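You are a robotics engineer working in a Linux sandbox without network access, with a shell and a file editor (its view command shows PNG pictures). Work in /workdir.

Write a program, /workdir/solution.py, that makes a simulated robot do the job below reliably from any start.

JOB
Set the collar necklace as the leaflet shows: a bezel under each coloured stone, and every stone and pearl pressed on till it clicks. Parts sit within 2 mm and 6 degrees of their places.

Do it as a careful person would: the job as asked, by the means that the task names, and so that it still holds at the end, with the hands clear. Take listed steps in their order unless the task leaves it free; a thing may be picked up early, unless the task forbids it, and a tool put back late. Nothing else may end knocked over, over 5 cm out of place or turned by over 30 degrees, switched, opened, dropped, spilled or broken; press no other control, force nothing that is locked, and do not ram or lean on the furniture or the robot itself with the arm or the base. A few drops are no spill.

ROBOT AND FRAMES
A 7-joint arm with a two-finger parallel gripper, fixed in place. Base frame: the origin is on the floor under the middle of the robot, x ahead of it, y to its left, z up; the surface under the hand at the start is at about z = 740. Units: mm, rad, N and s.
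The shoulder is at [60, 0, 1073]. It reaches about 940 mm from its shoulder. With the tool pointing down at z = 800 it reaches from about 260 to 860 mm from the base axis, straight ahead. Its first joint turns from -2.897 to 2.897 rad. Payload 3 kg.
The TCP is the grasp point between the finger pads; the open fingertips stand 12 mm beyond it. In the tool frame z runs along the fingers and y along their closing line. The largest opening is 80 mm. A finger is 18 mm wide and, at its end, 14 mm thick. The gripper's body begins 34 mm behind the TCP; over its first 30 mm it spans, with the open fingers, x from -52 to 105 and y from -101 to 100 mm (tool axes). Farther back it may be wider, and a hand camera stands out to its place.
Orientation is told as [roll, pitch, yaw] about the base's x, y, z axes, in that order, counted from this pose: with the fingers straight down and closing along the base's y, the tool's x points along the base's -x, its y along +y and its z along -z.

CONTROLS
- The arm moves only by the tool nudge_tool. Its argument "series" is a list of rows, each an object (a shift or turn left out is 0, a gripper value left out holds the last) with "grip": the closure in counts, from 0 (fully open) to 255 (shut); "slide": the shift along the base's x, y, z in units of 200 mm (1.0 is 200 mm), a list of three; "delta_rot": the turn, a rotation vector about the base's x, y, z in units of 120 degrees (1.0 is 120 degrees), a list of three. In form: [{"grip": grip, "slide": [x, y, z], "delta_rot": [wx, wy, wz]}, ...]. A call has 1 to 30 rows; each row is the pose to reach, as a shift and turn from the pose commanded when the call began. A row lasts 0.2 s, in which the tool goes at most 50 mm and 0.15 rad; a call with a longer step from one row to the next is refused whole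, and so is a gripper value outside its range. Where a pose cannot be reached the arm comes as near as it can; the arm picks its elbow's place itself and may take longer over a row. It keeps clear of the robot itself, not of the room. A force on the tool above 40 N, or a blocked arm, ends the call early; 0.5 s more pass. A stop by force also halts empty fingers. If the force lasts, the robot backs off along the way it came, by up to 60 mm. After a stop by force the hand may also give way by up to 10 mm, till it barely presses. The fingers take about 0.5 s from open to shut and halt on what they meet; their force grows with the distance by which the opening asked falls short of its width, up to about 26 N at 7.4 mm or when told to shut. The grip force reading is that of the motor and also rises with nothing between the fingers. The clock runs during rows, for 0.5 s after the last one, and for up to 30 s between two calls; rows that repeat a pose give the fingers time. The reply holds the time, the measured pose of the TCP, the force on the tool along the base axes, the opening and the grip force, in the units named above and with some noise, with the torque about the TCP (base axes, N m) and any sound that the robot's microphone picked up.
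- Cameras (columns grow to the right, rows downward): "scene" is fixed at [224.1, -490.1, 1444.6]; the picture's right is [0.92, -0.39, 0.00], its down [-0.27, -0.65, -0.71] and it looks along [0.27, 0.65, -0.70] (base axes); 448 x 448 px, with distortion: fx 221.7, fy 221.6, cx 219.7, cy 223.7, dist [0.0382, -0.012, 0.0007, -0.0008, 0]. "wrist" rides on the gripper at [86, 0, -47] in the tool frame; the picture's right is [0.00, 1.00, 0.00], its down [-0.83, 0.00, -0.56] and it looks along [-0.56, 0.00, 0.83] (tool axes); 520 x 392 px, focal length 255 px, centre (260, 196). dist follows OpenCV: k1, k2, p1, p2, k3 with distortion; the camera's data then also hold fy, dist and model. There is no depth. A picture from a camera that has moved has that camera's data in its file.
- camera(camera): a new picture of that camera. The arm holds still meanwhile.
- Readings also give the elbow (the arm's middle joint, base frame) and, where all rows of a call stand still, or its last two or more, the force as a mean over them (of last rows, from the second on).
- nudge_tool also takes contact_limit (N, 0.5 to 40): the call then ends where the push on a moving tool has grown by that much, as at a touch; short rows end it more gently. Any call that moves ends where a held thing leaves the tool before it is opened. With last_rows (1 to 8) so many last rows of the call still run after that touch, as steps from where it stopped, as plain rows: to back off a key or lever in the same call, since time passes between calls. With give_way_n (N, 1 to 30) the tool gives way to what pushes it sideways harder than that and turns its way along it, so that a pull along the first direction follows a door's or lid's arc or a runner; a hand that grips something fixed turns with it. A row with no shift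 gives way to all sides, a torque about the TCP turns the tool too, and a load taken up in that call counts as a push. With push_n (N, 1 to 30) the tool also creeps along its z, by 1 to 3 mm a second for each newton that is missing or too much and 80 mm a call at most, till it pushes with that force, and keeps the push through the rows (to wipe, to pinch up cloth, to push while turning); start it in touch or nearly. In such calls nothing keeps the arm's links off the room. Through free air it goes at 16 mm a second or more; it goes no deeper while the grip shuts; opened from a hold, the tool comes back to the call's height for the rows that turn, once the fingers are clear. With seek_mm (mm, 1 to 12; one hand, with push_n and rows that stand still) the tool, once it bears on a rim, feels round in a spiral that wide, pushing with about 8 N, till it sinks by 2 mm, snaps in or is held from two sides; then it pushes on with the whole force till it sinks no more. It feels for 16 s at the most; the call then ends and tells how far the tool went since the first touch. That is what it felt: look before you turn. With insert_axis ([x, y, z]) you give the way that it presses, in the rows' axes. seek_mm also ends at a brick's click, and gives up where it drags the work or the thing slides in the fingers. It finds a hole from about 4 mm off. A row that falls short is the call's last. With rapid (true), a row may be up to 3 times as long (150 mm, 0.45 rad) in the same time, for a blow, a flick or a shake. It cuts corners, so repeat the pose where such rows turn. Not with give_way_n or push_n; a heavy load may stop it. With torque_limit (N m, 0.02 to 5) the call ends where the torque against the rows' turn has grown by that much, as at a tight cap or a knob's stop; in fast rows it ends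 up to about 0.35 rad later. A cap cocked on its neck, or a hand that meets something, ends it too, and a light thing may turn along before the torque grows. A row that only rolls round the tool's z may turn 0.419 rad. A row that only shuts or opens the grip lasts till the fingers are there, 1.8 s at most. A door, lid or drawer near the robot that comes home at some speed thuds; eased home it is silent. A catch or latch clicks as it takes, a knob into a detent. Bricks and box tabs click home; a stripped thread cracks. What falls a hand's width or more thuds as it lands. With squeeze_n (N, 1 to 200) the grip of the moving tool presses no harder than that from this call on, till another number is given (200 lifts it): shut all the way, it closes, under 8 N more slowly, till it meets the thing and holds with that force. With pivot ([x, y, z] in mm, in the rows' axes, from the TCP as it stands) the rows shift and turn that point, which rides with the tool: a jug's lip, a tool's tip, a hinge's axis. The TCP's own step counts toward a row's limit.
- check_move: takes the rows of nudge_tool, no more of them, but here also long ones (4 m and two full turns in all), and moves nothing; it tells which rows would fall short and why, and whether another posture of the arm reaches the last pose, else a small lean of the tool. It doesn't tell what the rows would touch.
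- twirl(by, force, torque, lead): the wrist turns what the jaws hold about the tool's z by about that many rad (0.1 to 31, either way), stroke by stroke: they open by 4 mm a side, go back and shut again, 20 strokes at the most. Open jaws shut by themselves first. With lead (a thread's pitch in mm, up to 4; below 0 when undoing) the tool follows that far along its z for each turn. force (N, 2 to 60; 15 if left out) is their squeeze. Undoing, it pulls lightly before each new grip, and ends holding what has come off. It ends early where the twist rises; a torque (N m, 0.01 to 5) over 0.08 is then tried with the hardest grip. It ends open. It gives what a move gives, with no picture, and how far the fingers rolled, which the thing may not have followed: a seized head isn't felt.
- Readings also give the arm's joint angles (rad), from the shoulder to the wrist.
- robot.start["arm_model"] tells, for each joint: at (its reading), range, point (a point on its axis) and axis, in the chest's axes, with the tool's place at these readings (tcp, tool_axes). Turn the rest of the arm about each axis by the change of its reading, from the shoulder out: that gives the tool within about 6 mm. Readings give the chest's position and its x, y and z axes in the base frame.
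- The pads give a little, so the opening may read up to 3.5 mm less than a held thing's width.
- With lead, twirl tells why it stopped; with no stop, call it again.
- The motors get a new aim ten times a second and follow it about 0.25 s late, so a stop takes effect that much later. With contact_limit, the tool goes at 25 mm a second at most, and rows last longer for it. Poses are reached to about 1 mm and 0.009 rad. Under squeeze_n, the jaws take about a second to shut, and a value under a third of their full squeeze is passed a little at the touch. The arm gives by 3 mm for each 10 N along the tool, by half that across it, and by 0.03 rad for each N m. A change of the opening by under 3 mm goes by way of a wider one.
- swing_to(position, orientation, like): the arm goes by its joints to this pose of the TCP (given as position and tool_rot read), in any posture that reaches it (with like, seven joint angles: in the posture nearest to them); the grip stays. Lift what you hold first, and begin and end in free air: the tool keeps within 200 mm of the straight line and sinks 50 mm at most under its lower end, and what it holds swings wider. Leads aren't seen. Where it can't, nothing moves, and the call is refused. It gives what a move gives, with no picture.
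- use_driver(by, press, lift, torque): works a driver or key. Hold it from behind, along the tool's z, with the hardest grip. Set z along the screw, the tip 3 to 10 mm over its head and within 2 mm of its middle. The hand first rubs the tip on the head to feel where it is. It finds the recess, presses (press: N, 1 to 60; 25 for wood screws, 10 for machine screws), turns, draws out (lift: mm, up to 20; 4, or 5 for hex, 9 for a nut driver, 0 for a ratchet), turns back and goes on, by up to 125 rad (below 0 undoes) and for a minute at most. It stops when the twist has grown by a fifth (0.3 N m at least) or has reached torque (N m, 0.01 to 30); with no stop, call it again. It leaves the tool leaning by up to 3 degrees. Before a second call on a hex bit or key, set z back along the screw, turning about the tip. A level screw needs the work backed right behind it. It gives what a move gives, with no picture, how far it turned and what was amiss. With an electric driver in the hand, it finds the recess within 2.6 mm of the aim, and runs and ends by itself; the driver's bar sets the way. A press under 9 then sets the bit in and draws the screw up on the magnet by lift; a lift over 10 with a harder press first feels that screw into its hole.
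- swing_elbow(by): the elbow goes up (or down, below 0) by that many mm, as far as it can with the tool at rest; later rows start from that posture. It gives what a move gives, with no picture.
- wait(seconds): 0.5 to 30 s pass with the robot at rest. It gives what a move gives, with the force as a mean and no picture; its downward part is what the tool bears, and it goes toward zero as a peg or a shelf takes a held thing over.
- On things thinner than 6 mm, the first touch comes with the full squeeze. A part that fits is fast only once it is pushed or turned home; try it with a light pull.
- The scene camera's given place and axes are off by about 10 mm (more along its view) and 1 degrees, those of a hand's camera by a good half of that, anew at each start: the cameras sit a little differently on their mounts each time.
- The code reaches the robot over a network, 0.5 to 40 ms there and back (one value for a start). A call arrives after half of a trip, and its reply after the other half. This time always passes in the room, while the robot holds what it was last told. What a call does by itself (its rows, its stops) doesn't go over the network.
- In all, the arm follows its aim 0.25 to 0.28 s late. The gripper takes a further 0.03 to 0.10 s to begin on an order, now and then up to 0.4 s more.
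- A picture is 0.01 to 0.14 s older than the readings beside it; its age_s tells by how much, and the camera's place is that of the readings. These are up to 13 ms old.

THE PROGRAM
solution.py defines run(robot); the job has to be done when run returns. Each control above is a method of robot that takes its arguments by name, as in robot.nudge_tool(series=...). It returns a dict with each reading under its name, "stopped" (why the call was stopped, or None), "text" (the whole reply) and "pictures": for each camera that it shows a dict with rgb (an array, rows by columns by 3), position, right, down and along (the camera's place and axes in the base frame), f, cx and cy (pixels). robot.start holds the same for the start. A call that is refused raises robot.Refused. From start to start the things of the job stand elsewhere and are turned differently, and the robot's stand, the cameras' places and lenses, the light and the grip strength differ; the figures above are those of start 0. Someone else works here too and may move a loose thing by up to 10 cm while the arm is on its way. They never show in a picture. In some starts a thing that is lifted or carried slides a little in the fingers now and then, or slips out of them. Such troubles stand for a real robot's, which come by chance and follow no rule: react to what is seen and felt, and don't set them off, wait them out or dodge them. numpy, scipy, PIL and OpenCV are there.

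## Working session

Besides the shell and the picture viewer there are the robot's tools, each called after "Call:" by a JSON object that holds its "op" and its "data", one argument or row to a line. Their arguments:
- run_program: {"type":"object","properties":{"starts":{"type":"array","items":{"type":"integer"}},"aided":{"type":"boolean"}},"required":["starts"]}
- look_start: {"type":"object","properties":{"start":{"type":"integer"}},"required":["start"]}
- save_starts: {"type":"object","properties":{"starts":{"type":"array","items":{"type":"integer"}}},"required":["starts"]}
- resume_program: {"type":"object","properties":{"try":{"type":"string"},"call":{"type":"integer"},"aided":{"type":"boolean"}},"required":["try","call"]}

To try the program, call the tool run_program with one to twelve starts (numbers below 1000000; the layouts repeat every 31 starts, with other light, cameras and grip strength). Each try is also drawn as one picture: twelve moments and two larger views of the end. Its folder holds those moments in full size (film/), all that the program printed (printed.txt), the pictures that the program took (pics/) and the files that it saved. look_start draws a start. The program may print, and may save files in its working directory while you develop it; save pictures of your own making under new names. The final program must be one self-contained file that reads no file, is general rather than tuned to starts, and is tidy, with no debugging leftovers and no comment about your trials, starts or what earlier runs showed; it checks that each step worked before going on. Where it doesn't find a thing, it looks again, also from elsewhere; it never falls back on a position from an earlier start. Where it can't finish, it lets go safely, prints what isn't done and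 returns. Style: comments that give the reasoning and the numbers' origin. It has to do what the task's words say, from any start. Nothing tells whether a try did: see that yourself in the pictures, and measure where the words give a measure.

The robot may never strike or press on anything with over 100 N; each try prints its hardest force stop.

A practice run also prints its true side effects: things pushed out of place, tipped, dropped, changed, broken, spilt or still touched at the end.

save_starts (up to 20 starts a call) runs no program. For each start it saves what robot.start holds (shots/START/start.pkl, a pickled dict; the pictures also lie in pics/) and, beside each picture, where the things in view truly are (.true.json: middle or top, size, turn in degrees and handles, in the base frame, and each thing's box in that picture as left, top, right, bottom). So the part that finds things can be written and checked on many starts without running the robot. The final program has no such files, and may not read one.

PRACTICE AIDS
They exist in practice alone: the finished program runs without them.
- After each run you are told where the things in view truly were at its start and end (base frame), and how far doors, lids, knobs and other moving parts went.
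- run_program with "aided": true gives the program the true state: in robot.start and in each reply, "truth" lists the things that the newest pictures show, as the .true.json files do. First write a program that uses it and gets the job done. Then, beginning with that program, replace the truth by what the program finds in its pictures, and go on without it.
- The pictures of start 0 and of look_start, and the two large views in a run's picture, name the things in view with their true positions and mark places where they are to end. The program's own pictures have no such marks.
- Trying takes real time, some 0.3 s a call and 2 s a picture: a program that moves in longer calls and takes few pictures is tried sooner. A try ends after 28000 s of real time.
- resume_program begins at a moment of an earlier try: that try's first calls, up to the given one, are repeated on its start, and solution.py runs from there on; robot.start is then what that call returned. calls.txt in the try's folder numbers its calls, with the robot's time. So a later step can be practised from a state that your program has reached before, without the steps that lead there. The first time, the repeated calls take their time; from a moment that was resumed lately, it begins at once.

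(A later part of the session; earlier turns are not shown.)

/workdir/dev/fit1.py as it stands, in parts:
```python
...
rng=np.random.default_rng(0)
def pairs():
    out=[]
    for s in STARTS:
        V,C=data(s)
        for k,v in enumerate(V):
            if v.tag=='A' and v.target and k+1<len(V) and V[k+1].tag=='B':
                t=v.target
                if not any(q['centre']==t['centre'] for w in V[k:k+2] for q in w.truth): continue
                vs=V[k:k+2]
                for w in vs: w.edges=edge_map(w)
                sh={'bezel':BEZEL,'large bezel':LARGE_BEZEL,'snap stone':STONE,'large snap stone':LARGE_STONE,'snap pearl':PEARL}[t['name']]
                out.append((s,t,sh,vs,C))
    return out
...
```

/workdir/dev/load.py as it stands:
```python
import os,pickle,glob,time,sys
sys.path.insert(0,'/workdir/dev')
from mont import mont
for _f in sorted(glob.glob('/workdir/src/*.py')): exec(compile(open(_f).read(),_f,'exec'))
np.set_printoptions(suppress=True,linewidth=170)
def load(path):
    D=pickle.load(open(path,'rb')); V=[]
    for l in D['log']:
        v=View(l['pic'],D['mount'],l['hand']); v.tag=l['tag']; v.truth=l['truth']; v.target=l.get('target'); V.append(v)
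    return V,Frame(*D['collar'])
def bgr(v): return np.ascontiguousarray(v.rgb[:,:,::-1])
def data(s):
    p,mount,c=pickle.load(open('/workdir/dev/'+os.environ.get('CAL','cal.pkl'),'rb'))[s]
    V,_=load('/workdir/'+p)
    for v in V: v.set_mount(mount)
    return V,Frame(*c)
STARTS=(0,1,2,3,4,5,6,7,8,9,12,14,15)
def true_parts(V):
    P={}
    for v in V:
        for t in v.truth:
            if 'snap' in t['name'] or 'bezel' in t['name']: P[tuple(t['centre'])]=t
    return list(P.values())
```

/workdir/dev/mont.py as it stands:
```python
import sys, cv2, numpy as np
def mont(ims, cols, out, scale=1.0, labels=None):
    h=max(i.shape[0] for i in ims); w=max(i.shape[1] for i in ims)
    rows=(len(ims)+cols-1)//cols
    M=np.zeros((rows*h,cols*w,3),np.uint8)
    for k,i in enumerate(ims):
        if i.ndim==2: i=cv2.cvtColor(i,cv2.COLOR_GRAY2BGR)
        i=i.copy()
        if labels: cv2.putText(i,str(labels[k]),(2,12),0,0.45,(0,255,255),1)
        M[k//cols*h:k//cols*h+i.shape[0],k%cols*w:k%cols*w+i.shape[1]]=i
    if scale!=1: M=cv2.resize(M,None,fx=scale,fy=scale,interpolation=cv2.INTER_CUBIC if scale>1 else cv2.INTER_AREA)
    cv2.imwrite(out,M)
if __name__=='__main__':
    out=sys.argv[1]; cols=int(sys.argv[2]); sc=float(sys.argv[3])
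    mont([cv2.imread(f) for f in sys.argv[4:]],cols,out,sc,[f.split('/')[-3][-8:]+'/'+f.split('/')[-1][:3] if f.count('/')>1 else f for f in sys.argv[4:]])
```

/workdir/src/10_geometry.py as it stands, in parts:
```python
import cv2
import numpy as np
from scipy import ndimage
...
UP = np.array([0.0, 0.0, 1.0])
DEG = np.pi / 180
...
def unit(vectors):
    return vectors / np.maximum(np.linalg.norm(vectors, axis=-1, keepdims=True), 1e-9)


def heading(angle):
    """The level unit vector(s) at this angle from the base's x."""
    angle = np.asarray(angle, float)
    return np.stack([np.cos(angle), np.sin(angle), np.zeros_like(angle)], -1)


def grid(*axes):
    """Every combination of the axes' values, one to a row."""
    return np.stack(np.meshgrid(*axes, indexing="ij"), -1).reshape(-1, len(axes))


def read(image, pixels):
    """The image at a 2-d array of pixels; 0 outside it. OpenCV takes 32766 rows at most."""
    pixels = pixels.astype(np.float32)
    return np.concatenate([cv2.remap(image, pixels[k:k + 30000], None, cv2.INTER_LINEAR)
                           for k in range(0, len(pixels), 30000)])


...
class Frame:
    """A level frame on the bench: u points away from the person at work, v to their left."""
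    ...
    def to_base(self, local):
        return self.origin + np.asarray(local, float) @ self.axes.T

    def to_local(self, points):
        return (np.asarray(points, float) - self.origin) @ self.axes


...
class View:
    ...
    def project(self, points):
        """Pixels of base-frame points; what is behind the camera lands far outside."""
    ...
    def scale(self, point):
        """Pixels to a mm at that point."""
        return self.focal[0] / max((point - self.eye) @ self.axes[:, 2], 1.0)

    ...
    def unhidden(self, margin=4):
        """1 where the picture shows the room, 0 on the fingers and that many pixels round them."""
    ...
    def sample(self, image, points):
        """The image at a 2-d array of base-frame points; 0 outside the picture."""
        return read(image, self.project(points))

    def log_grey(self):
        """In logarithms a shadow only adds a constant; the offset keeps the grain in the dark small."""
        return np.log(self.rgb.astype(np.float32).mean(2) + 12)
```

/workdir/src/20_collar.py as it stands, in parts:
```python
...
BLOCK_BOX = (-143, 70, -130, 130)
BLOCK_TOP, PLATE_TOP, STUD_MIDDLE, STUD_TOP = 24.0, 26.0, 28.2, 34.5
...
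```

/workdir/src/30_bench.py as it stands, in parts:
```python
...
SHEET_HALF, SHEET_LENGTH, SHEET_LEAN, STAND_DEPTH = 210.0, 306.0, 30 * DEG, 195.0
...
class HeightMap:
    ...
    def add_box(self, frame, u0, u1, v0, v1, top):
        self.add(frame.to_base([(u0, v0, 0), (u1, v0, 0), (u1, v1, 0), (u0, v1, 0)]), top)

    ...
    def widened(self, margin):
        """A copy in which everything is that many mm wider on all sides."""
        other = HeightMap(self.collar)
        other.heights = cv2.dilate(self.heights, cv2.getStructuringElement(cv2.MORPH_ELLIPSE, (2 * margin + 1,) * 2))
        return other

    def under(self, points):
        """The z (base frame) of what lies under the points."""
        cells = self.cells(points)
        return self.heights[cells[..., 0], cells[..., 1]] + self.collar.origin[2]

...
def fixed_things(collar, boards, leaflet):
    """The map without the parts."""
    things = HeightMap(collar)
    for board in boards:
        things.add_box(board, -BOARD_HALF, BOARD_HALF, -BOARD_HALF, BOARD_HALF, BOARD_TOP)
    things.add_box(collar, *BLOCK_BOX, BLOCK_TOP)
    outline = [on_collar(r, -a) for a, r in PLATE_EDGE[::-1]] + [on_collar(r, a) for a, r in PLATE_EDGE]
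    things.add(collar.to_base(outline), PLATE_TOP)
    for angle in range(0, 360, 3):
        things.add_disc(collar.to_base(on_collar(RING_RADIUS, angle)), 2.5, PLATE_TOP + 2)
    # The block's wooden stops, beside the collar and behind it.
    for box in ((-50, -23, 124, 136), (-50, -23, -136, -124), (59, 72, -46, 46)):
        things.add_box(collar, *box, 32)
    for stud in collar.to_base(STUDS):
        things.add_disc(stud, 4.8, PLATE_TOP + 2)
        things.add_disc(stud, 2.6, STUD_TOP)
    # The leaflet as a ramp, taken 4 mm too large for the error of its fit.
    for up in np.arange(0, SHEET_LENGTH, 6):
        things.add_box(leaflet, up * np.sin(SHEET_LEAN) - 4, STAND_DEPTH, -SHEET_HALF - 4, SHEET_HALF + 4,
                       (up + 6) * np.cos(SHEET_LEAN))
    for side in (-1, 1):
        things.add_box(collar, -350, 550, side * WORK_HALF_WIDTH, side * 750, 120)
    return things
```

View /workdir/view/a.png

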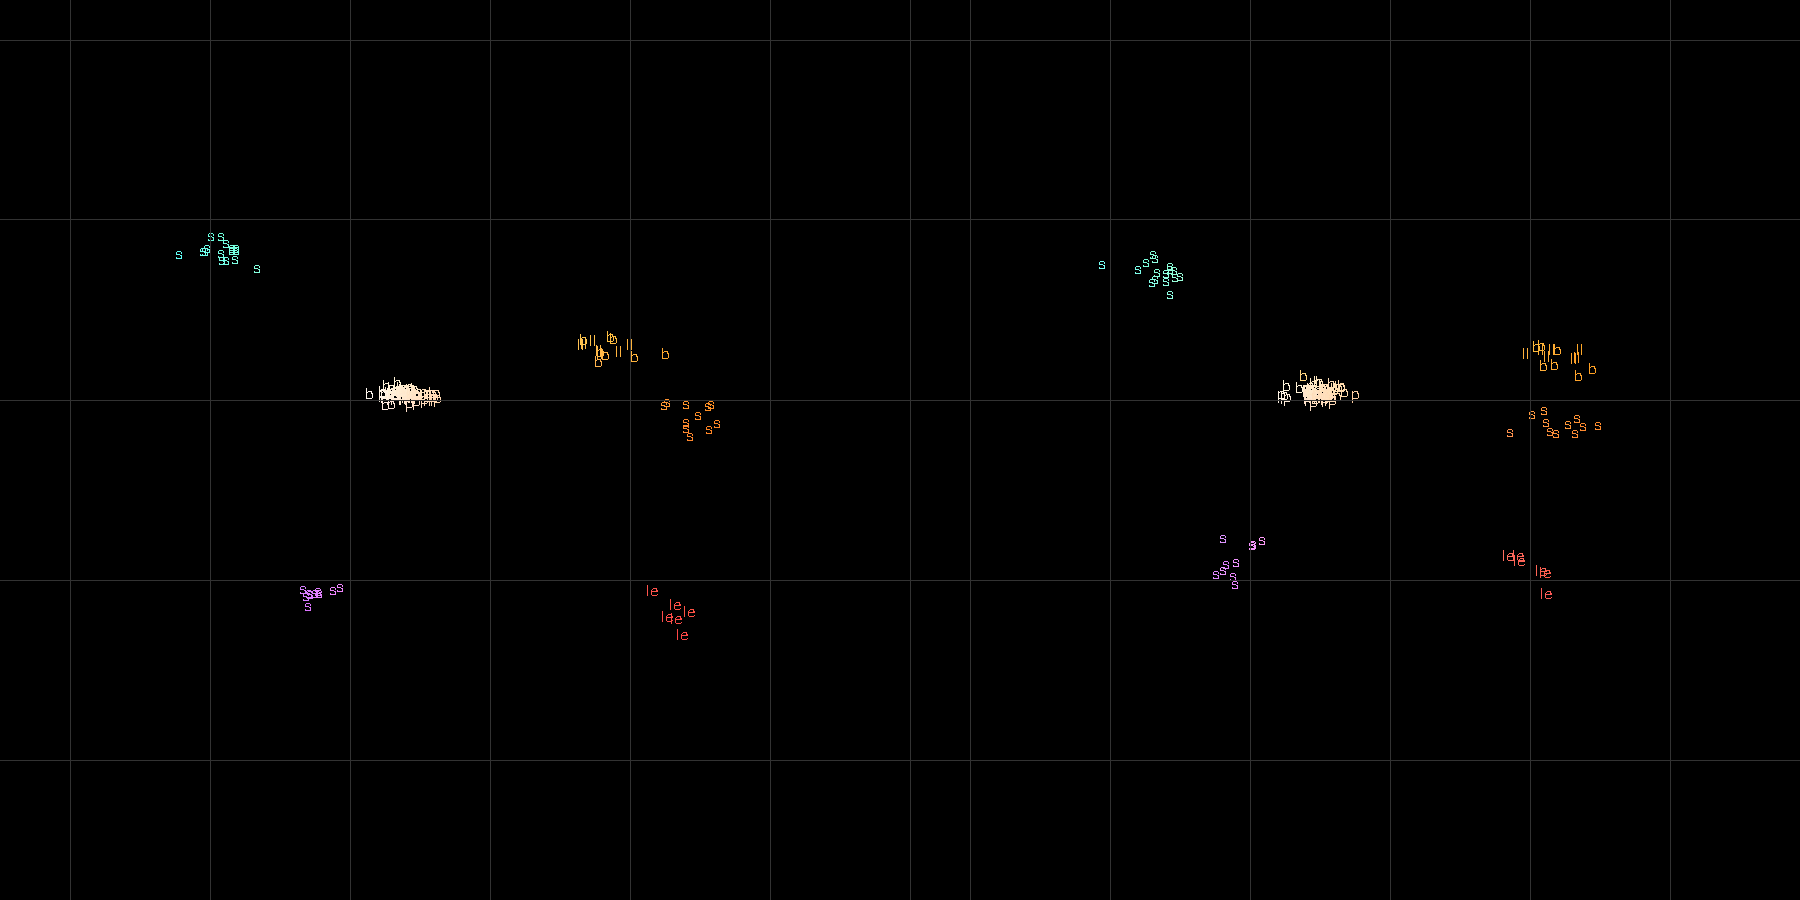

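```bash
cd /workdir; cat > src/40_parts.py <<'E'


# ---------------------------------------------------------------------------------------------
# The parts and how they are seen
# ---------------------------------------------------------------------------------------------

class Shape:
    """A cylinder with a dome that begins at its shoulder, and circles (radius, height, side) that show
    on its top (side 1) or its underside (side -1). Heights count from its underside."""

    def __init__(self, radius, shoulder, height, circles=()):
        self.radius, self.shoulder, self.height, self.circles = radius, shoulder, height, circles
        self.is_bezel = shoulder == height

    def extent(self, cosine):
        """How far it reaches from its centre in a direction whose angle with its axis has that cosine."""
        sine = np.sqrt(np.maximum(1 - cosine ** 2, 0))
        rim = self.radius * sine + np.where(cosine > 0, self.shoulder - self.height / 2, -self.height / 2) * cosine
        return np.maximum(rim, self.height / 2 * cosine)


# Sizes as measured in close pictures.
BEZEL = Shape(13.5, 6.9, 6.9, [(10.8, 5.6, 1), (5.0, 2.3, 1), (5.0, 0.0, -1)])
LARGE_BEZEL = Shape(16.5, 6.9, 6.9, [(13.7, 5.8, 1), (5.0, 2.4, 1), (5.0, 0.0, -1)])
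STONE, LARGE_STONE, PEARL = Shape(9.8, 13.7, 17.0), Shape(12.7, 14.3, 18.0), Shape(7.35, 10.4, 13.0)
# Each kind's shape and tint (see tint_of). A lamp's colour cast shifts a tint by about 0.05.
KINDS = {"large gold bezel": (LARGE_BEZEL, (0.40, 0.055)), "gold bezel": (BEZEL, (0.40, 0.055)),
         "silver bezel": (BEZEL, (0.07, 0.005)), "red stone": (LARGE_STONE, (0.42, -0.21)),
         "teal stone": (STONE, (-0.16, 0.15)), "orange stone": (STONE, (0.46, -0.03)),
         "purple stone": (STONE, (-0.03, -0.19)), "pearl": (PEARL, (0.09, 0.005))}


def cone(axis, degrees, count):
    """That many directions, at that angle all round the axis."""
    first = unit(np.cross(axis, [0.8, 0.6, 0.01]))
    around = heading(np.arange(count) * 2 * np.pi / count)[:, :2] @ np.array([first, np.cross(axis, first)])
    return axis * np.cos(degrees * DEG) + around * np.sin(degrees * DEG)


def square(half, step):
    return grid(*[np.arange(-half, half + 0.01, step)] * 2, [0.0])


class Part:
    """foot is the point under its centre, at the height of its lowest point."""

    def __init__(self, kind, foot, axis=UP, score=0.0):
        self.kind, self.shape, self.foot, self.axis, self.score = kind, KINDS[kind][0], foot, axis, score
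        self.centre = foot + self.shape.extent(-axis[2]) * UP
        self.tilt = np.arccos(np.clip(axis[2], -1, 1))

    def ring(self, radius, height):
        return self.centre + (height - self.shape.height / 2) * self.axis + radius * cone(self.axis, 90, 16)

    def rims(self):
        return np.vstack([self.ring(self.shape.radius, height) for height in (0, self.shape.shoulder)])


def outline(shape, centres, axes, eye, count):
    """Where the part shows edges from that eye, for each pose: points, and the stretch of edge that
    each stands for as a vector (0 where it is hidden). It is worked out with x toward the eye."""
    toward = eye - centres
    rise = (toward * axes).sum(1, keepdims=True)
    front = unit(toward - rise * axes + 1e-6)
    level = np.maximum((toward * front).sum(1, keepdims=True), 1e-3)
    radius, dome = shape.radius, shape.height - shape.shoulder + 1e-6
    # The line of sight grazes the wall at x = wall, and the dome (a paraboloid) at x = brow.
    wall = np.minimum(radius ** 2 / level, radius)
    brow = np.clip(-rise * radius ** 2 / (2 * dome * level), -radius, radius)
    angles = (np.arange(count) + 0.5) * 2 * np.pi / count
    cos, sin, n = np.cos(angles), np.sin(angles), count // 8

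    def circle(r, height, weight):
        arc = weight * r * 2 * np.pi / count
        return r * cos, r * sin, height, -sin * arc, cos * arc, 0

    # A crease inside the silhouette is fainter than the silhouette, and counts half.
    near = radius * cos > wall
    pieces = [circle(radius, shape.shoulder, np.where(near, np.where(brow > wall, 1, 0.5), radius * cos > brow)),
              circle(radius, 0, np.where(near, np.where(rise > 0, 1, 0.5), rise < 0))]
    pieces += [circle(r, height, np.clip(4 * side * rise / np.hypot(rise, level) - 0.6, 0, 1))
               for r, height, side in shape.circles]
    pieces.append((wall, np.sqrt(radius ** 2 - wall ** 2) * np.repeat([-1, 1], n),
                   np.tile(np.arange(n) + 0.5, 2) * shape.shoulder / n, 0, 0, shape.shoulder / n))
    step = np.sqrt(radius ** 2 - brow ** 2) / n
    y = (np.arange(-n, n) + 0.5) * step
    pieces.append((brow, y, shape.height - dome * (brow ** 2 + y ** 2) / radius ** 2,
                   0, step, -2 * dome * y * step / radius ** 2))
    local = np.concatenate([np.stack(np.broadcast_arrays(*piece, rise)[:6], -1) for piece in pieces], 1)
    frames = np.stack([front, np.cross(axes, front), axes], 1)
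    return (centres - axes * shape.height / 2)[:, None] + local[..., :3] @ frames, local[..., 3:] @ frames


def edge_scores(shape, view, centres, axes, shifts, count=24):
    """For each pose (rows) and each small shift of it (columns): how much of the picture's edges the
    outline explains, in circumferences of the part. Where an edge is under 0.15, it counts against."""
    points, runs = outline(shape, centres, axes, view.eye, count)
    shown = np.abs(runs).sum((0, 2)) > 1e-3
    points, runs = points[:, shown], runs[:, shown]
    pixels = view.project(points)
    x, y = np.moveaxis(view.project(points + runs * 0.1) - pixels, -1, 0)
    middle = centres.mean(0)
    length, whole = np.hypot(x, y) + 1e-9, 0.1 * 2 * np.pi * shape.radius * view.scale(middle)
    weights = np.stack([y * y - x * x, -2 * x * y], -1) / (length * whole)[..., None]
    slides = (view.project(middle + shifts) - view.project(middle)).astype(np.float32)
    places = pixels.astype(np.float32)[:, None] + slides[:, None]
    edges = read(view.edges, places.reshape(-1, pixels.shape[1], 2)).reshape(len(axes), len(shifts), -1)
    found = (edges @ weights.reshape(len(axes), -1, 1).astype(np.float32))[..., 0]
    return found - 0.15 * length.sum(1, keepdims=True) / whole


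def best_parts(kind, views, foot, axes, shifts, keep=1, count=24):
    """The best shift for each of the best few axes. Upright is by far the commonest way to lie, and
    a bezel on its head the rarest, so a tilt must earn its keep."""
    shape = KINDS[kind][0]
    centres = foot + shape.extent(-axes[:, 2:]) * UP
    scores = np.mean([edge_scores(shape, view, centres, axes, shifts, count) for view in views], 0)
    scores -= np.interp(axes[:, 2:], [-1, -0.5, 0.99, 1], [0.15 if shape.is_bezel else 0.03, 0.03, 0.03, 0])
    return [Part(kind, foot + shifts[scores[k].argmax()], axes[k], float(scores[k].max()))
            for k in np.argsort(-scores.max(1))[:keep]]


def refined(part, views, *rounds):
    """Climbs to the nearest best pose; each round is a step in mm and one in degrees."""
    for step, turn in rounds:
        axes = np.vstack([part.axis, cone(part.axis, turn, 6), cone(part.axis, 2 * turn, 12)])
        axes = axes if part.tilt > 3 * turn * DEG else np.vstack([UP, axes])
        part, = best_parts(part.kind, views, part.foot, axes, square(3 * step, step))
    return part


def socket_shows(part, views):
    """Above 0 where the underside of a stone faces the camera and its socket is dark, as it must be;
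    below 0 where it is not. This tells the two ends apart, whose outlines are much alike."""
    total = 0.0
    for view in views:
        facing = np.clip(-2.5 * unit(view.eye - part.centre) @ part.axis - 0.75, 0, 1)
        hole, face = np.median(view.sample(view.rgb, np.array([part.ring(1.2, 0), part.ring(5.3, 0)])).max(2), 1)
        total += facing * np.clip(0.75 - hole / (face + 1), -0.2, 0.2)
    return 0.0 if part.shape.is_bezel else total / len(views)


def unlikely_rest(part, ground):
    """A penalty for a pose that cuts into the ground, floats over it, or is tilted with no edge to lean on."""
    rims = part.rims()
    low, high = ground.low.under(rims), ground.high.under(rims)
    leans = 6 * DEG < part.tilt < 75 * DEG or 105 * DEG < part.tilt < 160 * DEG
    return (0.3 * ((low - rims[:, 2]).max() > 2) + 0.15 * (part.foot[2] - high.max() > 2)
            + 0.15 * (leans and high.max() - part.foot[2] < 1.5))


def fit_part(kind, views, guess, doubt, ground):
    """The best resting pose within doubt mm of the guess: upright, with one side on an edge, on its
    side or on its head."""
    is_bezel = KINDS[kind][0].is_bezel
    tilted = np.vstack([cone(UP, 12, 6), cone(UP, 24, 12), -UP] + ([] if is_bezel else [cone(UP, 90, 24)]))
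    heights, cells = np.unique(ground.under(guess + square(16, 2)), return_counts=True)
    starts = []
    for z in heights[np.argsort(-cells)[:2]]:
        for axes, keep in ((UP[None], 1), (tilted, 3)):
            starts += best_parts(kind, views, np.r_[guess[:2], z], axes, square(doubt, 0.8), keep, 16)

    def judged(part, *rounds):
        part = refined(part, views, *rounds)
        part.score += socket_shows(part, views) - unlikely_rest(part, ground)
        return part

    best = max((judged(part, (0.4, 4)) for part in starts), key=lambda part: part.score)
    ends = [best] if is_bezel else [best, judged(Part(kind, best.foot, -best.axis), (0.6, 5))]
    return max((judged(part, (0.25, 2.5), (0.12, 1.2)) for part in ends), key=lambda part: part.score)


def tint_of(views, points):
    """(red against blue, green against both) at the points. Glare only pales a colour, so the view
    with the strongest one counts."""
    tints = []
    for view in views:
        rgb = view.sample(view.rgb, points[None])[0] + 4.0
        r, g, b = np.median(rgb / rgb.sum(1, keepdims=True), 0)
        tints.append(np.array([r - b, (2 * g - r - b) / np.sqrt(3)]))
    return max(tints, key=lambda tint: np.hypot(tint[0] - 0.07, tint[1]))


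def off_colour(kind, tint):
    """A penalty that is 0 within the spread of that kind's tint, and 0.3 at the next kind's."""
    return max(0.0, 2 * np.hypot(*(tint - KINDS[kind][1]) * [1, 2]) - 0.2)


def identify(views, guess, doubt, ground):
    """The part that best explains what is seen at the guess (a centre), or None if no view shows the place."""
    views = [view for view in views if view.sees(guess, 20)]
    views = sorted(views, key=lambda view: np.linalg.norm(view.eye - guess))[:3]
    if not views:
        return None
    tint = tint_of(views, guess + np.vstack([r * cone(UP, 90, 12) for r in (6.5, 8)]))
    parts = [fit_part(kind, views, guess, doubt, ground)
             for kind in sorted(KINDS, key=lambda kind: off_colour(kind, tint))[:3]]
    for part in parts:
        shape = part.shape
        face = np.vstack([part.ring(r * shape.radius, 0.7 * shape.shoulder) for r in (0.5, 0.7)])
        part.score -= off_colour(part.kind, tint_of(views, face))
    return max(parts, key=lambda part: part.score)


def likely_places(views, ground, box):
    """Centres in the box (u0, u1, v0, v1 in the collar's frame) where any view shows something like an
    upright part, the likeliest first. The outline is worked out once for each tile of 32 mm."""
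    shifts = square(15, 2) @ ground.collar.axes.T
    tiles = ground.collar.to_base(grid(np.arange(box[0] + 15, box[1] + 15, 32), np.arange(box[2] + 15, box[3] + 15, 32), [0]))
    rows = []
    for tile in tiles:
        tile[2] = np.median(ground.under(tile + shifts))
        for view in views:
            if view.sees(tile, 0):
                for shape in {shape for shape, _ in KINDS.values()}:
                    centre = tile + UP * shape.height / 2
                    scores = edge_scores(shape, view, centre[None], UP[None], shifts, 16)[0]
                    rows += [(scores[k], *(centre + shifts[k])) for k in np.flatnonzero(scores > 0.15)]
    places = []
    for score, *centre in sorted(rows, reverse=True):
        if all(np.hypot(*(centre - other)[:2]) > 16 for _, other in places):
            places.append((score, np.array(centre)))
    return places
E
python3 - <<'E'
s=open('/workdir/src/10_geometry.py').read()
s=s.replace('''    def log_grey(self):''','''    def sees(self, point, radius):
        """Is a disc of that radius round the point in the picture and clear of the fingers?"""
        return self.sample(self.room, point + radius * heading([np.arange(8) * np.pi / 4])).min() > 0.99

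    @cached_property
    def room(self):
        return self.unhidden(2)

    @cached_property
    def edges(self):
        """The direction of each pixel's colour edge as (cos, sin) of twice its angle. Its length is near 1
        on the crest of any sharp edge, in shadow or in light, and small on grain and on soft shadows."""
        rgb = cv2.GaussianBlur(self.rgb.astype(np.float32), (0, 0), 0.7)
        gx, gy = (cv2.Scharr(rgb, -1, dx, 1 - dx, scale=1 / 32) for dx in (1, 0))
        doubled = np.dstack([(gx * gx - gy * gy).mean(2), 2 * (gx * gy).mean(2)])
        strength = np.sqrt(np.linalg.norm(doubled, axis=2)) + 1e-6
        crest = cv2.dilate(strength, np.ones((5, 5), np.uint8))
        faint = 0.02 * (cv2.blur(rgb.mean(2), (7, 7)) + 30)
        edges = doubled / (strength * (crest + faint))[..., None]
        return (edges - 0.7 * cv2.GaussianBlur(edges, (0, 0), 2.0)) * (1.6 * self.room)[..., None]

    def log_grey(self):''').replace("import cv2\n","from functools import cached_property\n\nimport cv2\n",1)
open('/workdir/src/10_geometry.py','w').write(s)
s=open('/workdir/src/30_bench.py').read()
s=s.replace('''    def under(self, points):''','''    @cached_property
    def high(self):
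        """With low, the bounds of the true heights, given that edges are known to 3 mm."""
        return self.widened(3)

    @cached_property
    def low(self):
        return self.widened(-3)

    def under(self, points):''')
s=s.replace('''        other.heights = cv2.dilate(self.heights, cv2.getStructuringElement(cv2.MORPH_ELLIPSE, (2 * margin + 1,) * 2))''','''        disc = cv2.getStructuringElement(cv2.MORPH_ELLIPSE, (2 * abs(margin) + 1,) * 2)
        other.heights = (cv2.dilate if margin > 0 else cv2.erode)(self.heights, disc)''')
s=s.replace("things.add_box(collar, *BLOCK_BOX, BLOCK_TOP)","things.add_box(collar, -145, 74, -135, 135, BLOCK_TOP)")
open('/workdir/src/30_bench.py','w').write(s)
s=open('/workdir/dev/fit1.py').read()
s=s.replace("                for w in vs: w.edges=edge_map(w)\n","")
s=s.replace("def pairs():","""def ground_of(s,C):
    F=[Frame(*f) for f in pickle.load(open('dev/frames.pkl','rb'))[s]]; return fixed_things(C,F[:2],F[2])
TN={id(BEZEL):'bezel',id(LARGE_BEZEL):'large bezel',id(STONE):'snap stone',id(LARGE_STONE):'large snap stone',id(PEARL):'snap pearl'}
def pairs():""")
open('/workdir/dev/fit1.py','w').write(s)
E
cat > dev/fit2.py <<'E'
exec(open('dev/fit1.py').read().split("if __name__")[0])
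P=pairs(); R={}; t0=time.time(); G={}
for s,t,sh,vs,C in P:
    if s not in G: G={s:ground_of(s,C)}
    c0=np.array(t['centre'],float); g=c0+rng.uniform(-2.5,2.5,3)
    p=identify(vs,g,4,G[s])
    if p is None: print(s,t,'unseen'); continue
    tilt=p.tilt/DEG; c=p.centre; a=p.axis
    if p.shape is not sh or abs(t['tilt']-tilt)>4 or np.abs(c-c0).max()>1.7 or t['tilt']>45: print(s,t['name'],'|',p.kind,'true',t['tilt'],'fit',round(tilt),'az',round(np.arctan2(*(a@C.axes)[1::-1])/DEG),((c-c0)@C.axes).round(1),round(p.score,2))
    if not t['tilt']: R.setdefault(p.kind,[]).append(np.r_[(c-c0)@C.axes,(a@C.axes)[:2]/DEG,p.score])
for k,E in R.items(): print(k,len(E),np.mean(E,0).round(2),np.std(E,0).round(2),np.min(E,0)[-1].round(2))
print((time.time()-t0)/len(P))
E
python3 dev/fit2.py
```

```text
1 snap pearl | pearl true 90 fit 90 az -178 [0.  0.9 0.4] 0.66
2 snap pearl | pearl true 0 fit 5 az 171 [0.2 1.2 0.1] 0.81
5 snap pearl | pearl true 171 fit 166 az -77 [ 0.4 -0.7 -0.7] 0.75
6 snap pearl | pearl true 90 fit 96 az -4 [ 2.5 -0.6  0.7] 0.45
7 snap pearl | pearl true 90 fit 95 az -88 [0.3 0.  0.7] 0.7
8 large bezel | large gold bezel true 12 fit 6 az -113 [ 1.2  0.7 -2. ] 0.46
8 bezel | gold bezel true 0 fit 4 az 122 [-0.6  0.7  0.4] 0.86
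9 bezel | gold bezel true 0 fit 5 az -86 [-0.4  0.7  0.5] 0.94
9 snap pearl | pearl true 0 fit 7 az -158 [-0.3 -0.1  0.3] 0.66
14 snap pearl | pearl true 90 fit 99 az 77 [-0.1  1.6  0.9] 0.65
15 bezel | silver bezel true 0 fit 1 az 22 [-1.4  1.3 -0.2] 0.48
15 snap pearl | pearl true 90 fit 96 az 103 [-1.7  1.1  0.7] 0.31
15 snap pearl | pearl true 90 fit 93 az -85 [-0.9  0.6  0.5] 0.62
15 snap stone | purple stone true 29 fit 34 az -84 [0.6 1.  0.5] 0.32
15 snap pearl | pearl true 0 fit 1 az 142 [-1.9  0.7 -0.3] 0.58
15 snap stone | orange stone true 0 fit 1 az 142 [-1.8  0.8 -0.3] 0.44
15 snap pearl | pearl true 0 fit 6 az 153 [-1.1  1.   0.2] 0.3
teal stone 16 [ 0.03  0.1  -0.26 -0.99 -0.4   0.57] [0.4  0.51 0.13 0.85 0.89 0.1 ] 0.41
silver bezel 24 [ 0.26  0.16 -0.28 -0.39  0.19  0.94] [0.55 0.7  0.21 1.02 0.92 0.19] 0.48
purple stone 10 [ 0.01 -0.03 -0.22 -1.4  -0.23  0.5 ] [0.57 0.28 0.19 1.03 1.07 0.12] 0.35
pearl 40 [ 0.09  0.1  -0.31 -1.36  0.1   0.76] [0.51 0.55 0.19 1.43 0.82 0.14] 0.3
orange stone 11 [-0.16  0.18 -0.25 -1.35  0.13  0.68] [0.67 0.55 0.17 0.96 0.71 0.11] 0.44
large gold bezel 7 [ 0.49  0.   -0.2   0.27  0.7   0.93] [0.35 0.32 0.25 0.94 0.89 0.12] 0.74
red stone 6 [-0.32  0.09  0.34 -0.95 -0.53  0.51] [0.27 0.43 0.09 0.71 0.94 0.05] 0.42
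gold bezel 8 [ 0.27  0.2  -0.09 -0.12  0.06  0.77] [0.6  0.59 0.41 0.87 2.47 0.21] 0.35
0.47670091793036007
```

```bash
cd /workdir; python3 - <<'E'
s=open('/workdir/src/40_parts.py').read()
s=s.replace("""    scores -= np.interp(axes[:, 2:], [-1, -0.5, 0.99, 1], [0.15 if shape.is_bezel else 0.03, 0.03, 0.03, 0])""",
"""    scores -= np.interp(axes[:, 2:], [-1, -0.5, -0.1, 0, 0.1, 0.99, 1],
                        [0.15 if shape.is_bezel else 0.05, 0.07, 0.07, 0.02, 0.07, 0.03, 0])""")
s=s.replace("""        axes = axes if part.tilt > 3 * turn * DEG else np.vstack([UP, axes])
""","""        if part.tilt < 12 * DEG:
            axes = np.vstack([UP, axes])
        elif abs(part.axis[2]) < 0.2:
            axes = np.vstack([unit(axes[:7] * [1, 1, 0]), axes])
""")
open('/workdir/src/40_parts.py','w').write(s)
E
cat > dev/surv.py <<'E'
exec(open('dev/fit1.py').read().split("if __name__")[0])
for s in STARTS:
    V,C=data(s); G=ground_of(s,C); T=true_parts(V); t0=time.time(); vs=[v for v in V if v.tag in('survey',)]
    pl=likely_places(vs,G,(-215,200,135,560))+likely_places(vs,G,(-215,200,-560,-135))
    pl=[(sc,c) for sc,c in pl if G.under(c)<750]; t1=time.time()
    tr=[];fa=[]
    for sc,c in pl:
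        d=[np.hypot(*(c-t['centre'])[:2]) for t in T]; (tr if min(d)<12 else fa).append((round(sc,2),round(min(d))))
    vis=[t for t in T if any(v.sees(np.array(t['centre']),15) for v in vs)]
    print(s,len(vis),len(tr),'true',sorted(tr)[:4],'maxd',max(d for _,d in tr),'false',len(fa),sorted(fa)[::-1][:6],round(t1-t0,1))
E
python3 dev/surv.py | sed 's/np.float[36][42]//g'
```

```text
0 12 13 true [((0.28), 6), ((0.38), 2), ((0.4), 2), ((0.43), 1)] maxd 6 false 4 [((0.42), 168), ((0.36), 164), ((0.25), 169), ((0.15), 17)] 4.9
1 12 13 true [((0.4), 1), ((0.49), 0), ((0.51), 0), ((0.59), 1)] maxd 2 false 7 [((0.29), 123), ((0.27), 103), ((0.25), 130), ((0.21), 86), ((0.19), 73), ((0.18), 83)] 5.4
2 11 11 true [((0.43), 1), ((0.51), 2), ((0.53), 3), ((0.54), 1)] maxd 3 false 6 [((0.24), 15), ((0.21), 94), ((0.17), 97), ((0.17), 83), ((0.17), 18), ((0.16), 106)] 5.7
3 18 18 true [((0.24), 1), ((0.27), 3), ((0.47), 3), ((0.57), 1)] maxd 3 false 9 [((0.33), 16), ((0.26), 61), ((0.21), 21), ((0.2), 114), ((0.2), 85), ((0.2), 60)] 6.4
4 13 13 true [((0.4), 2), ((0.5), 1), ((0.55), 2), ((0.58), 1)] maxd 3 false 5 [((0.29), 15), ((0.18), 30), ((0.17), 40), ((0.16), 39), ((0.16), 16)] 4.4
5 15 15 true [((0.29), 6), ((0.36), 1), ((0.4), 3), ((0.57), 1)] maxd 6 false 2 [((0.18), 65), ((0.15), 23)] 4.1
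6 12 13 true [((0.36), 1), ((0.55), 2), ((0.55), 3), ((0.59), 4)] maxd 4 false 4 [((0.2), 92), ((0.2), 50), ((0.19), 36), ((0.17), 54)] 4.5
7 14 13 true [((0.28), 3), ((0.53), 1), ((0.58), 1), ((0.61), 1)] maxd 3 false 8 [((0.3), 104), ((0.28), 100), ((0.22), 21), ((0.19), 101), ((0.18), 35), ((0.18), 30)] 4.6
8 13 13 true [((0.23), 2), ((0.39), 6), ((0.52), 1), ((0.53), 0)] maxd 6 false 2 [((0.78), 62), ((0.22), 179)] 5.1
9 11 11 true [((0.43), 1), ((0.47), 7), ((0.52), 2), ((0.61), 4)] maxd 7 false 4 [((0.77), 112), ((0.21), 27), ((0.17), 55), ((0.16), 34)] 4.3
12 14 12 true [((0.32), 4), ((0.34), 5), ((0.37), 2), ((0.52), 1)] maxd 5 false 4 [((0.27), 40), ((0.22), 40), ((0.16), 96), ((0.15), 46)] 5.8
14 11 10 true [((0.37), 2), ((0.48), 1), ((0.54), 1), ((0.55), 0)] maxd 3 false 2 [((0.16), 34), ((0.16), 16)] 7.4
15 14 16 true [((0.23), 1), ((0.23), 5), ((0.28), 3), ((0.28), 4)] maxd 5 false 6 [((0.2), 17), ((0.19), 85), ((0.17), 89), ((0.17), 22), ((0.16), 43), ((0.16), 21)] 6.6
```

```bash
cd /workdir; cat > dev/surv.py <<'E'
exec(open('dev/fit1.py').read().split("if __name__")[0])
ims=[];lab=[]
for s in STARTS:
    V,C=data(s); G=ground_of(s,C); T=true_parts(V); t0=time.time(); vs=[v for v in V if v.tag in('survey',)]
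    pl=likely_places(vs,G,(-215,200,135,560))+likely_places(vs,G,(-215,200,-560,-135))
    pl=[(sc,c) for sc,c in pl if G.under(c)<750]; t1=time.time()
    tr=[];fa=[];F=[]
    def crop(c,l):
        v=min([v for v in vs if v.sees(c,10)] or vs,key=lambda v:np.linalg.norm(v.eye-c))
        ims.append(cv2.resize(cv2.getRectSubPix(bgr(v),(50,50),tuple(map(float,v.project(c)))),None,fx=3,fy=3,interpolation=cv2.INTER_CUBIC)); lab.append(l)
    for sc,c in pl:
        p=identify(vs,c,6,G)
        if p is None: continue
        d=[np.hypot(*(p.centre-t['centre'])[:2]) for t in T]; t=T[np.argmin(d)]
        if min(d)<10:
            tr.append(round(p.score,2)); F.append(id(t))
            if TN[id(p.shape)]!=t['name'] or p.score<.3: crop(p.centre,f"{s} T {p.score:.2f} {p.kind}")
        else:
            fa.append(round(p.score,2))
            if p.score>.15: crop(p.centre,f"{s} F {p.score:.2f} {p.kind}")
    for t in T:
        if id(t) not in F and any(v.sees(np.array(t['centre']),20) for v in vs): crop(np.array(t['centre']),f"{s} miss {t['name']}")
    print(s,len(tr),'true',sorted(tr)[:4],'false',len(fa),sorted(fa)[::-1][:6],round(t1-t0,1),round(time.time()-t1,1))
mont(ims,10,'view/a.png',1,lab)
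E
python3 dev/surv.py | sed 's/np.float[36][42]//g'
```

```text
0 11 true [(0.34), (0.38), (0.46), (0.46)] false 4 [(0.12), (-0.0), (0.0), (-0.21)] 5.2 7.1
1 12 true [(0.43), (0.51), (0.54), (0.54)] false 7 [(0.31), (0.19), (0.14), (0.08), (-0.07), (-0.08)] 5.0 10.1
2 11 true [(0.1), (0.51), (0.52), (0.59)] false 5 [(0.23), (0.22), (0.04), (-0.03), (-0.08)] 6.9 10.0
3 18 true [(0.25), (0.36), (0.44), (0.56)] false 9 [(0.45), (0.44), (0.44), (0.28), (0.1), (0.1)] 8.5 15.5
4 15 true [(0.25), (0.33), (0.4), (0.43)] false 3 [(0.27), (0.19), (0.13)] 7.5 12.7
5 14 true [(0.24), (0.43), (0.51), (0.69)] false 2 [(0.01), (-0.11)] 8.7 9.8
6 12 true [(0.25), (0.45), (0.52), (0.56)] false 3 [(0.23), (0.21), (0.08)] 8.2 12.2
7 12 true [(0.49), (0.57), (0.59), (0.67)] false 8 [(0.22), (0.21), (0.16), (0.15), (0.05), (0.0)] 9.9 17.1
8 12 true [(0.29), (0.3), (0.42), (0.44)] false 2 [(0.89), (0.0)] 8.1 9.6
9 11 true [(0.41), (0.47), (0.51), (0.52)] false 4 [(0.73), (0.21), (0.18), (0.01)] 7.3 9.8
12 12 true [(0.33), (0.34), (0.35), (0.48)] false 4 [(0.23), (0.21), (0.19), (-0.03)] 7.9 12.8
14 10 true [(0.4), (0.5), (0.5), (0.54)] false 1 [(0.13)] 8.9 7.8
15 14 true [(0.24), (0.29), (0.32), (0.4)] false 6 [(0.32), (0.22), (0.2), (0.14), (0.02), (-0.02)] 8.8 14.0
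```

View /workdir/view/a.png

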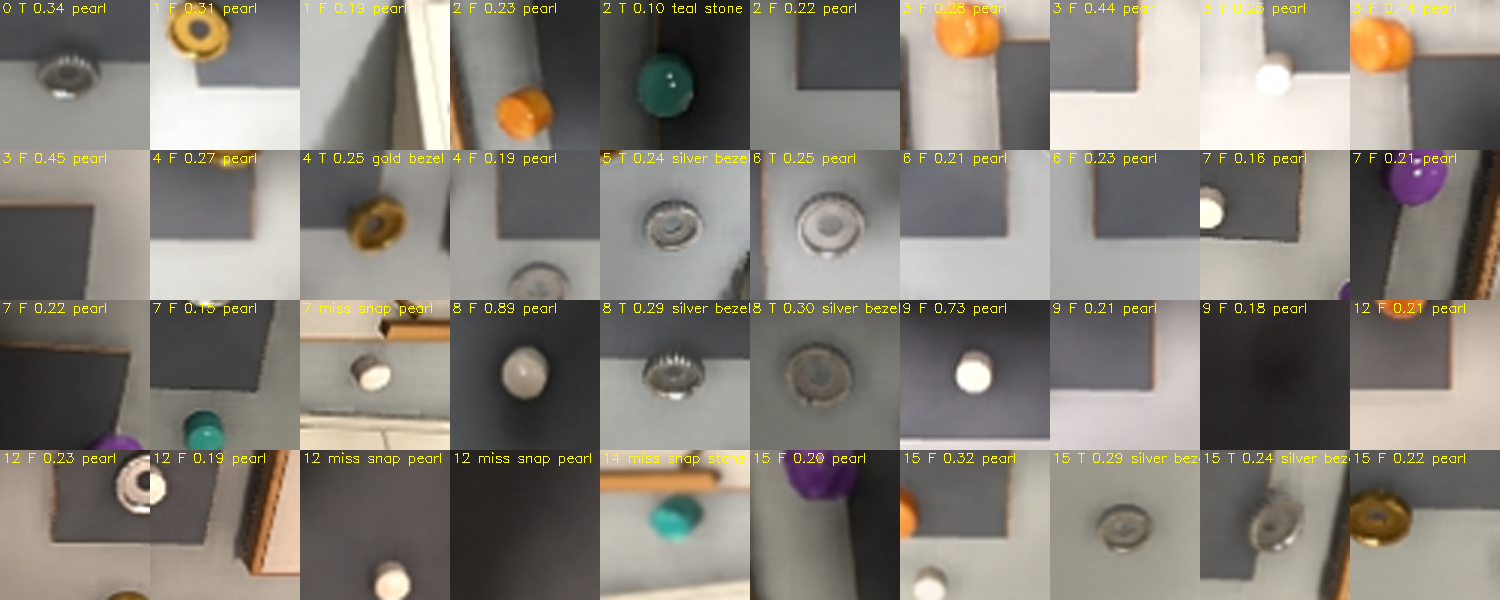

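```bash
cd /workdir; cat > /tmp/a.py <<'E'
exec(open('dev/load.py').read())
FR=pickle.load(open('dev/frames.pkl','rb')); ims=[]
for s in STARTS:
    V,C=data(s); L=Frame(*FR[s][2]); v=[v for v in V if v.tag=='leaflet'][0]
    G=grid(np.arange(135,5,-.6),np.arange(205,-205,-.6)); P=np.c_[G[:,0]*np.sin(SHEET_LEAN),G[:,1],G[:,0]*np.cos(SHEET_LEAN)]
    n=len(np.arange(205,-205,-.6)); ims.append(v.sample(bgr(v),L.to_base(P).reshape(-1,n,3)))
    print(s,C.to_local(L.origin).round(),round((L.yaw-C.yaw)/DEG,1))
mont(ims,3,'view/a.png',0.9,STARTS)
E
python3 /tmp/a.py
```

```text
0 [140. 102.   0.] -9.5
1 [117. -84.   0.] 4.0
2 [154.   8.   0.] -5.5
3 [163. -96.   0.] 15.0
4 [153. -34.   0.] 0.0
5 [134. -40.   0.] 1.5
6 [159. -73.   0.] -5.0
7 [139.  90.   0.] -2.5
8 [ 154. -116.    0.] 10.5
9 [159. -69.   0.] 0.5
12 [143. -31.   0.] -6.5
14 [152. -53.   0.] 7.0
15 [162.   4.   0.] -8.5
```

View /workdir/view/a.png

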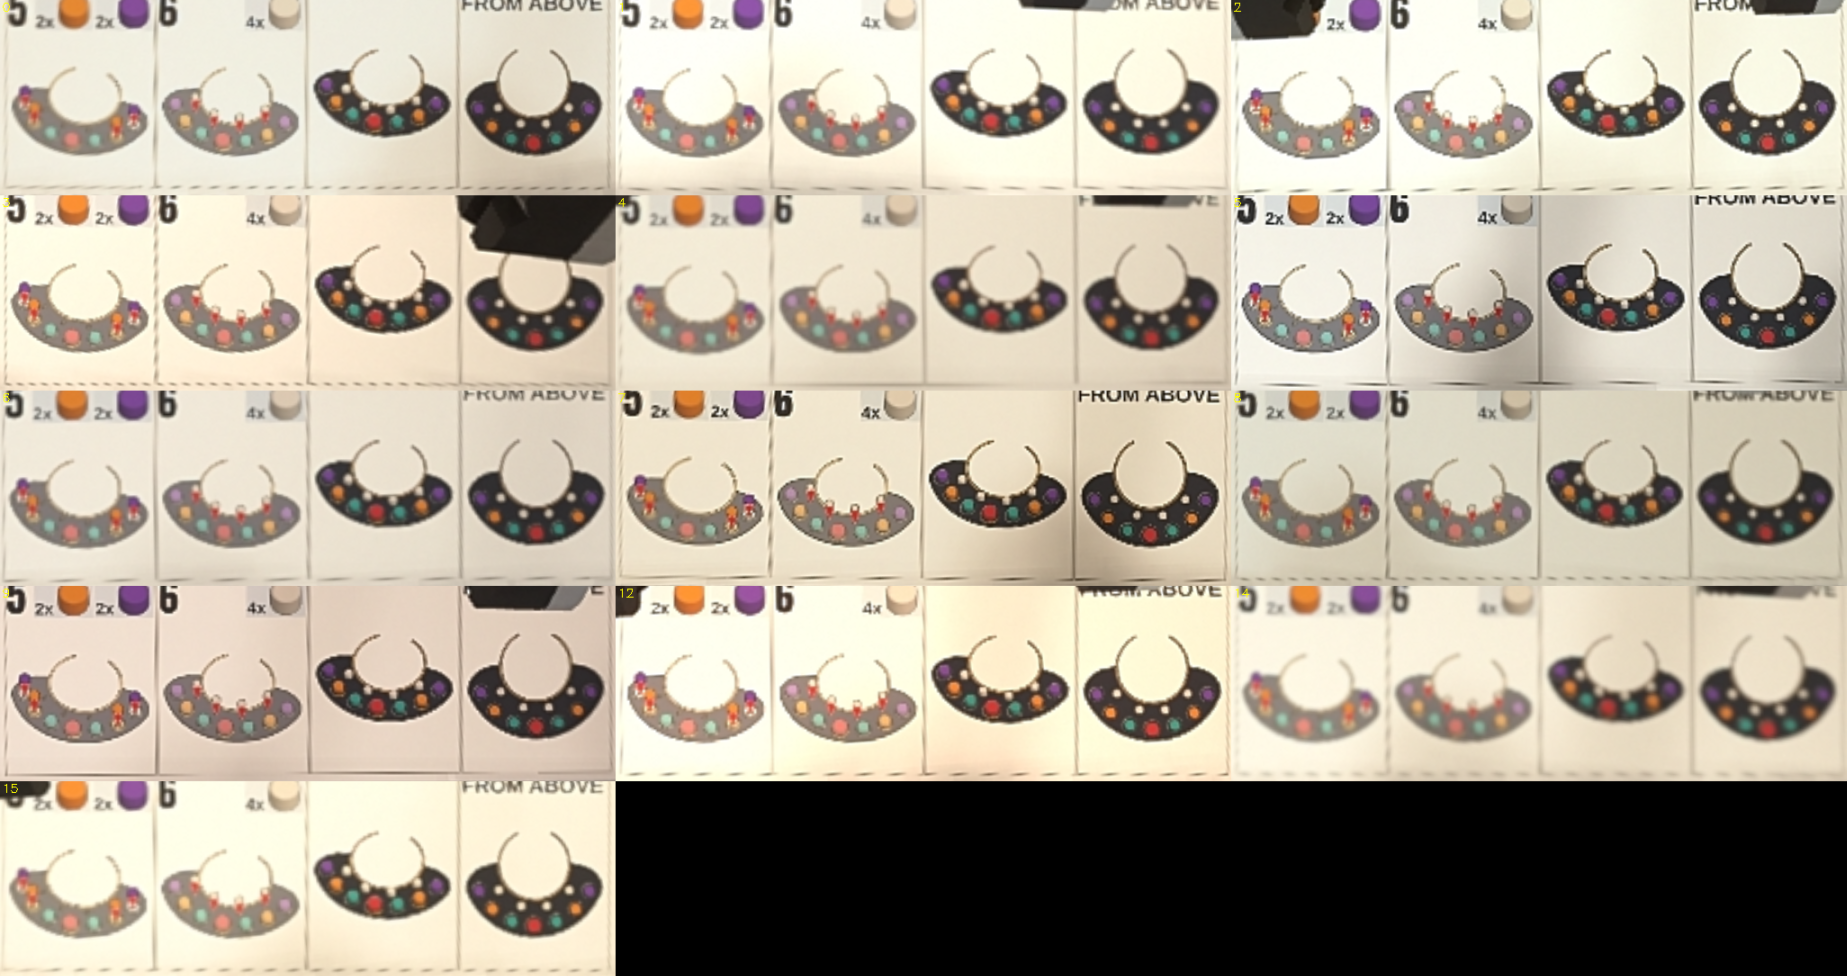

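```bash
cd /workdir; cat > /tmp/a.py <<'E'
exec(open('dev/load.py').read())
ims=[]
for f in sorted(glob.glob('runs/006_start0/shot_*.pkl')):
    D=pickle.load(open(f,'rb'))
    if not ims: print(D.keys() if hasattr(D,'keys') else type(D))
    p=D['pic'] if 'pic' in D else D
    ims.append(np.ascontiguousarray(p['rgb'][130:392,130:390,::-1]))
mont(ims,7,'view/a.png',1.0,range(30))
E
python3 /tmp/a.py
```

```text
dict_keys(['stopped', 'text', 'taken', 'truth', 'pictures', 'reading', 'cmd'])Traceback (most recent call last):
  File "/tmp/a.py", line 7, in <module>
    ims.append(np.ascontiguousarray(p['rgb'][130:392,130:390,::-1]))
                                    ~^^^^^^^
KeyError: 'rgb'
```

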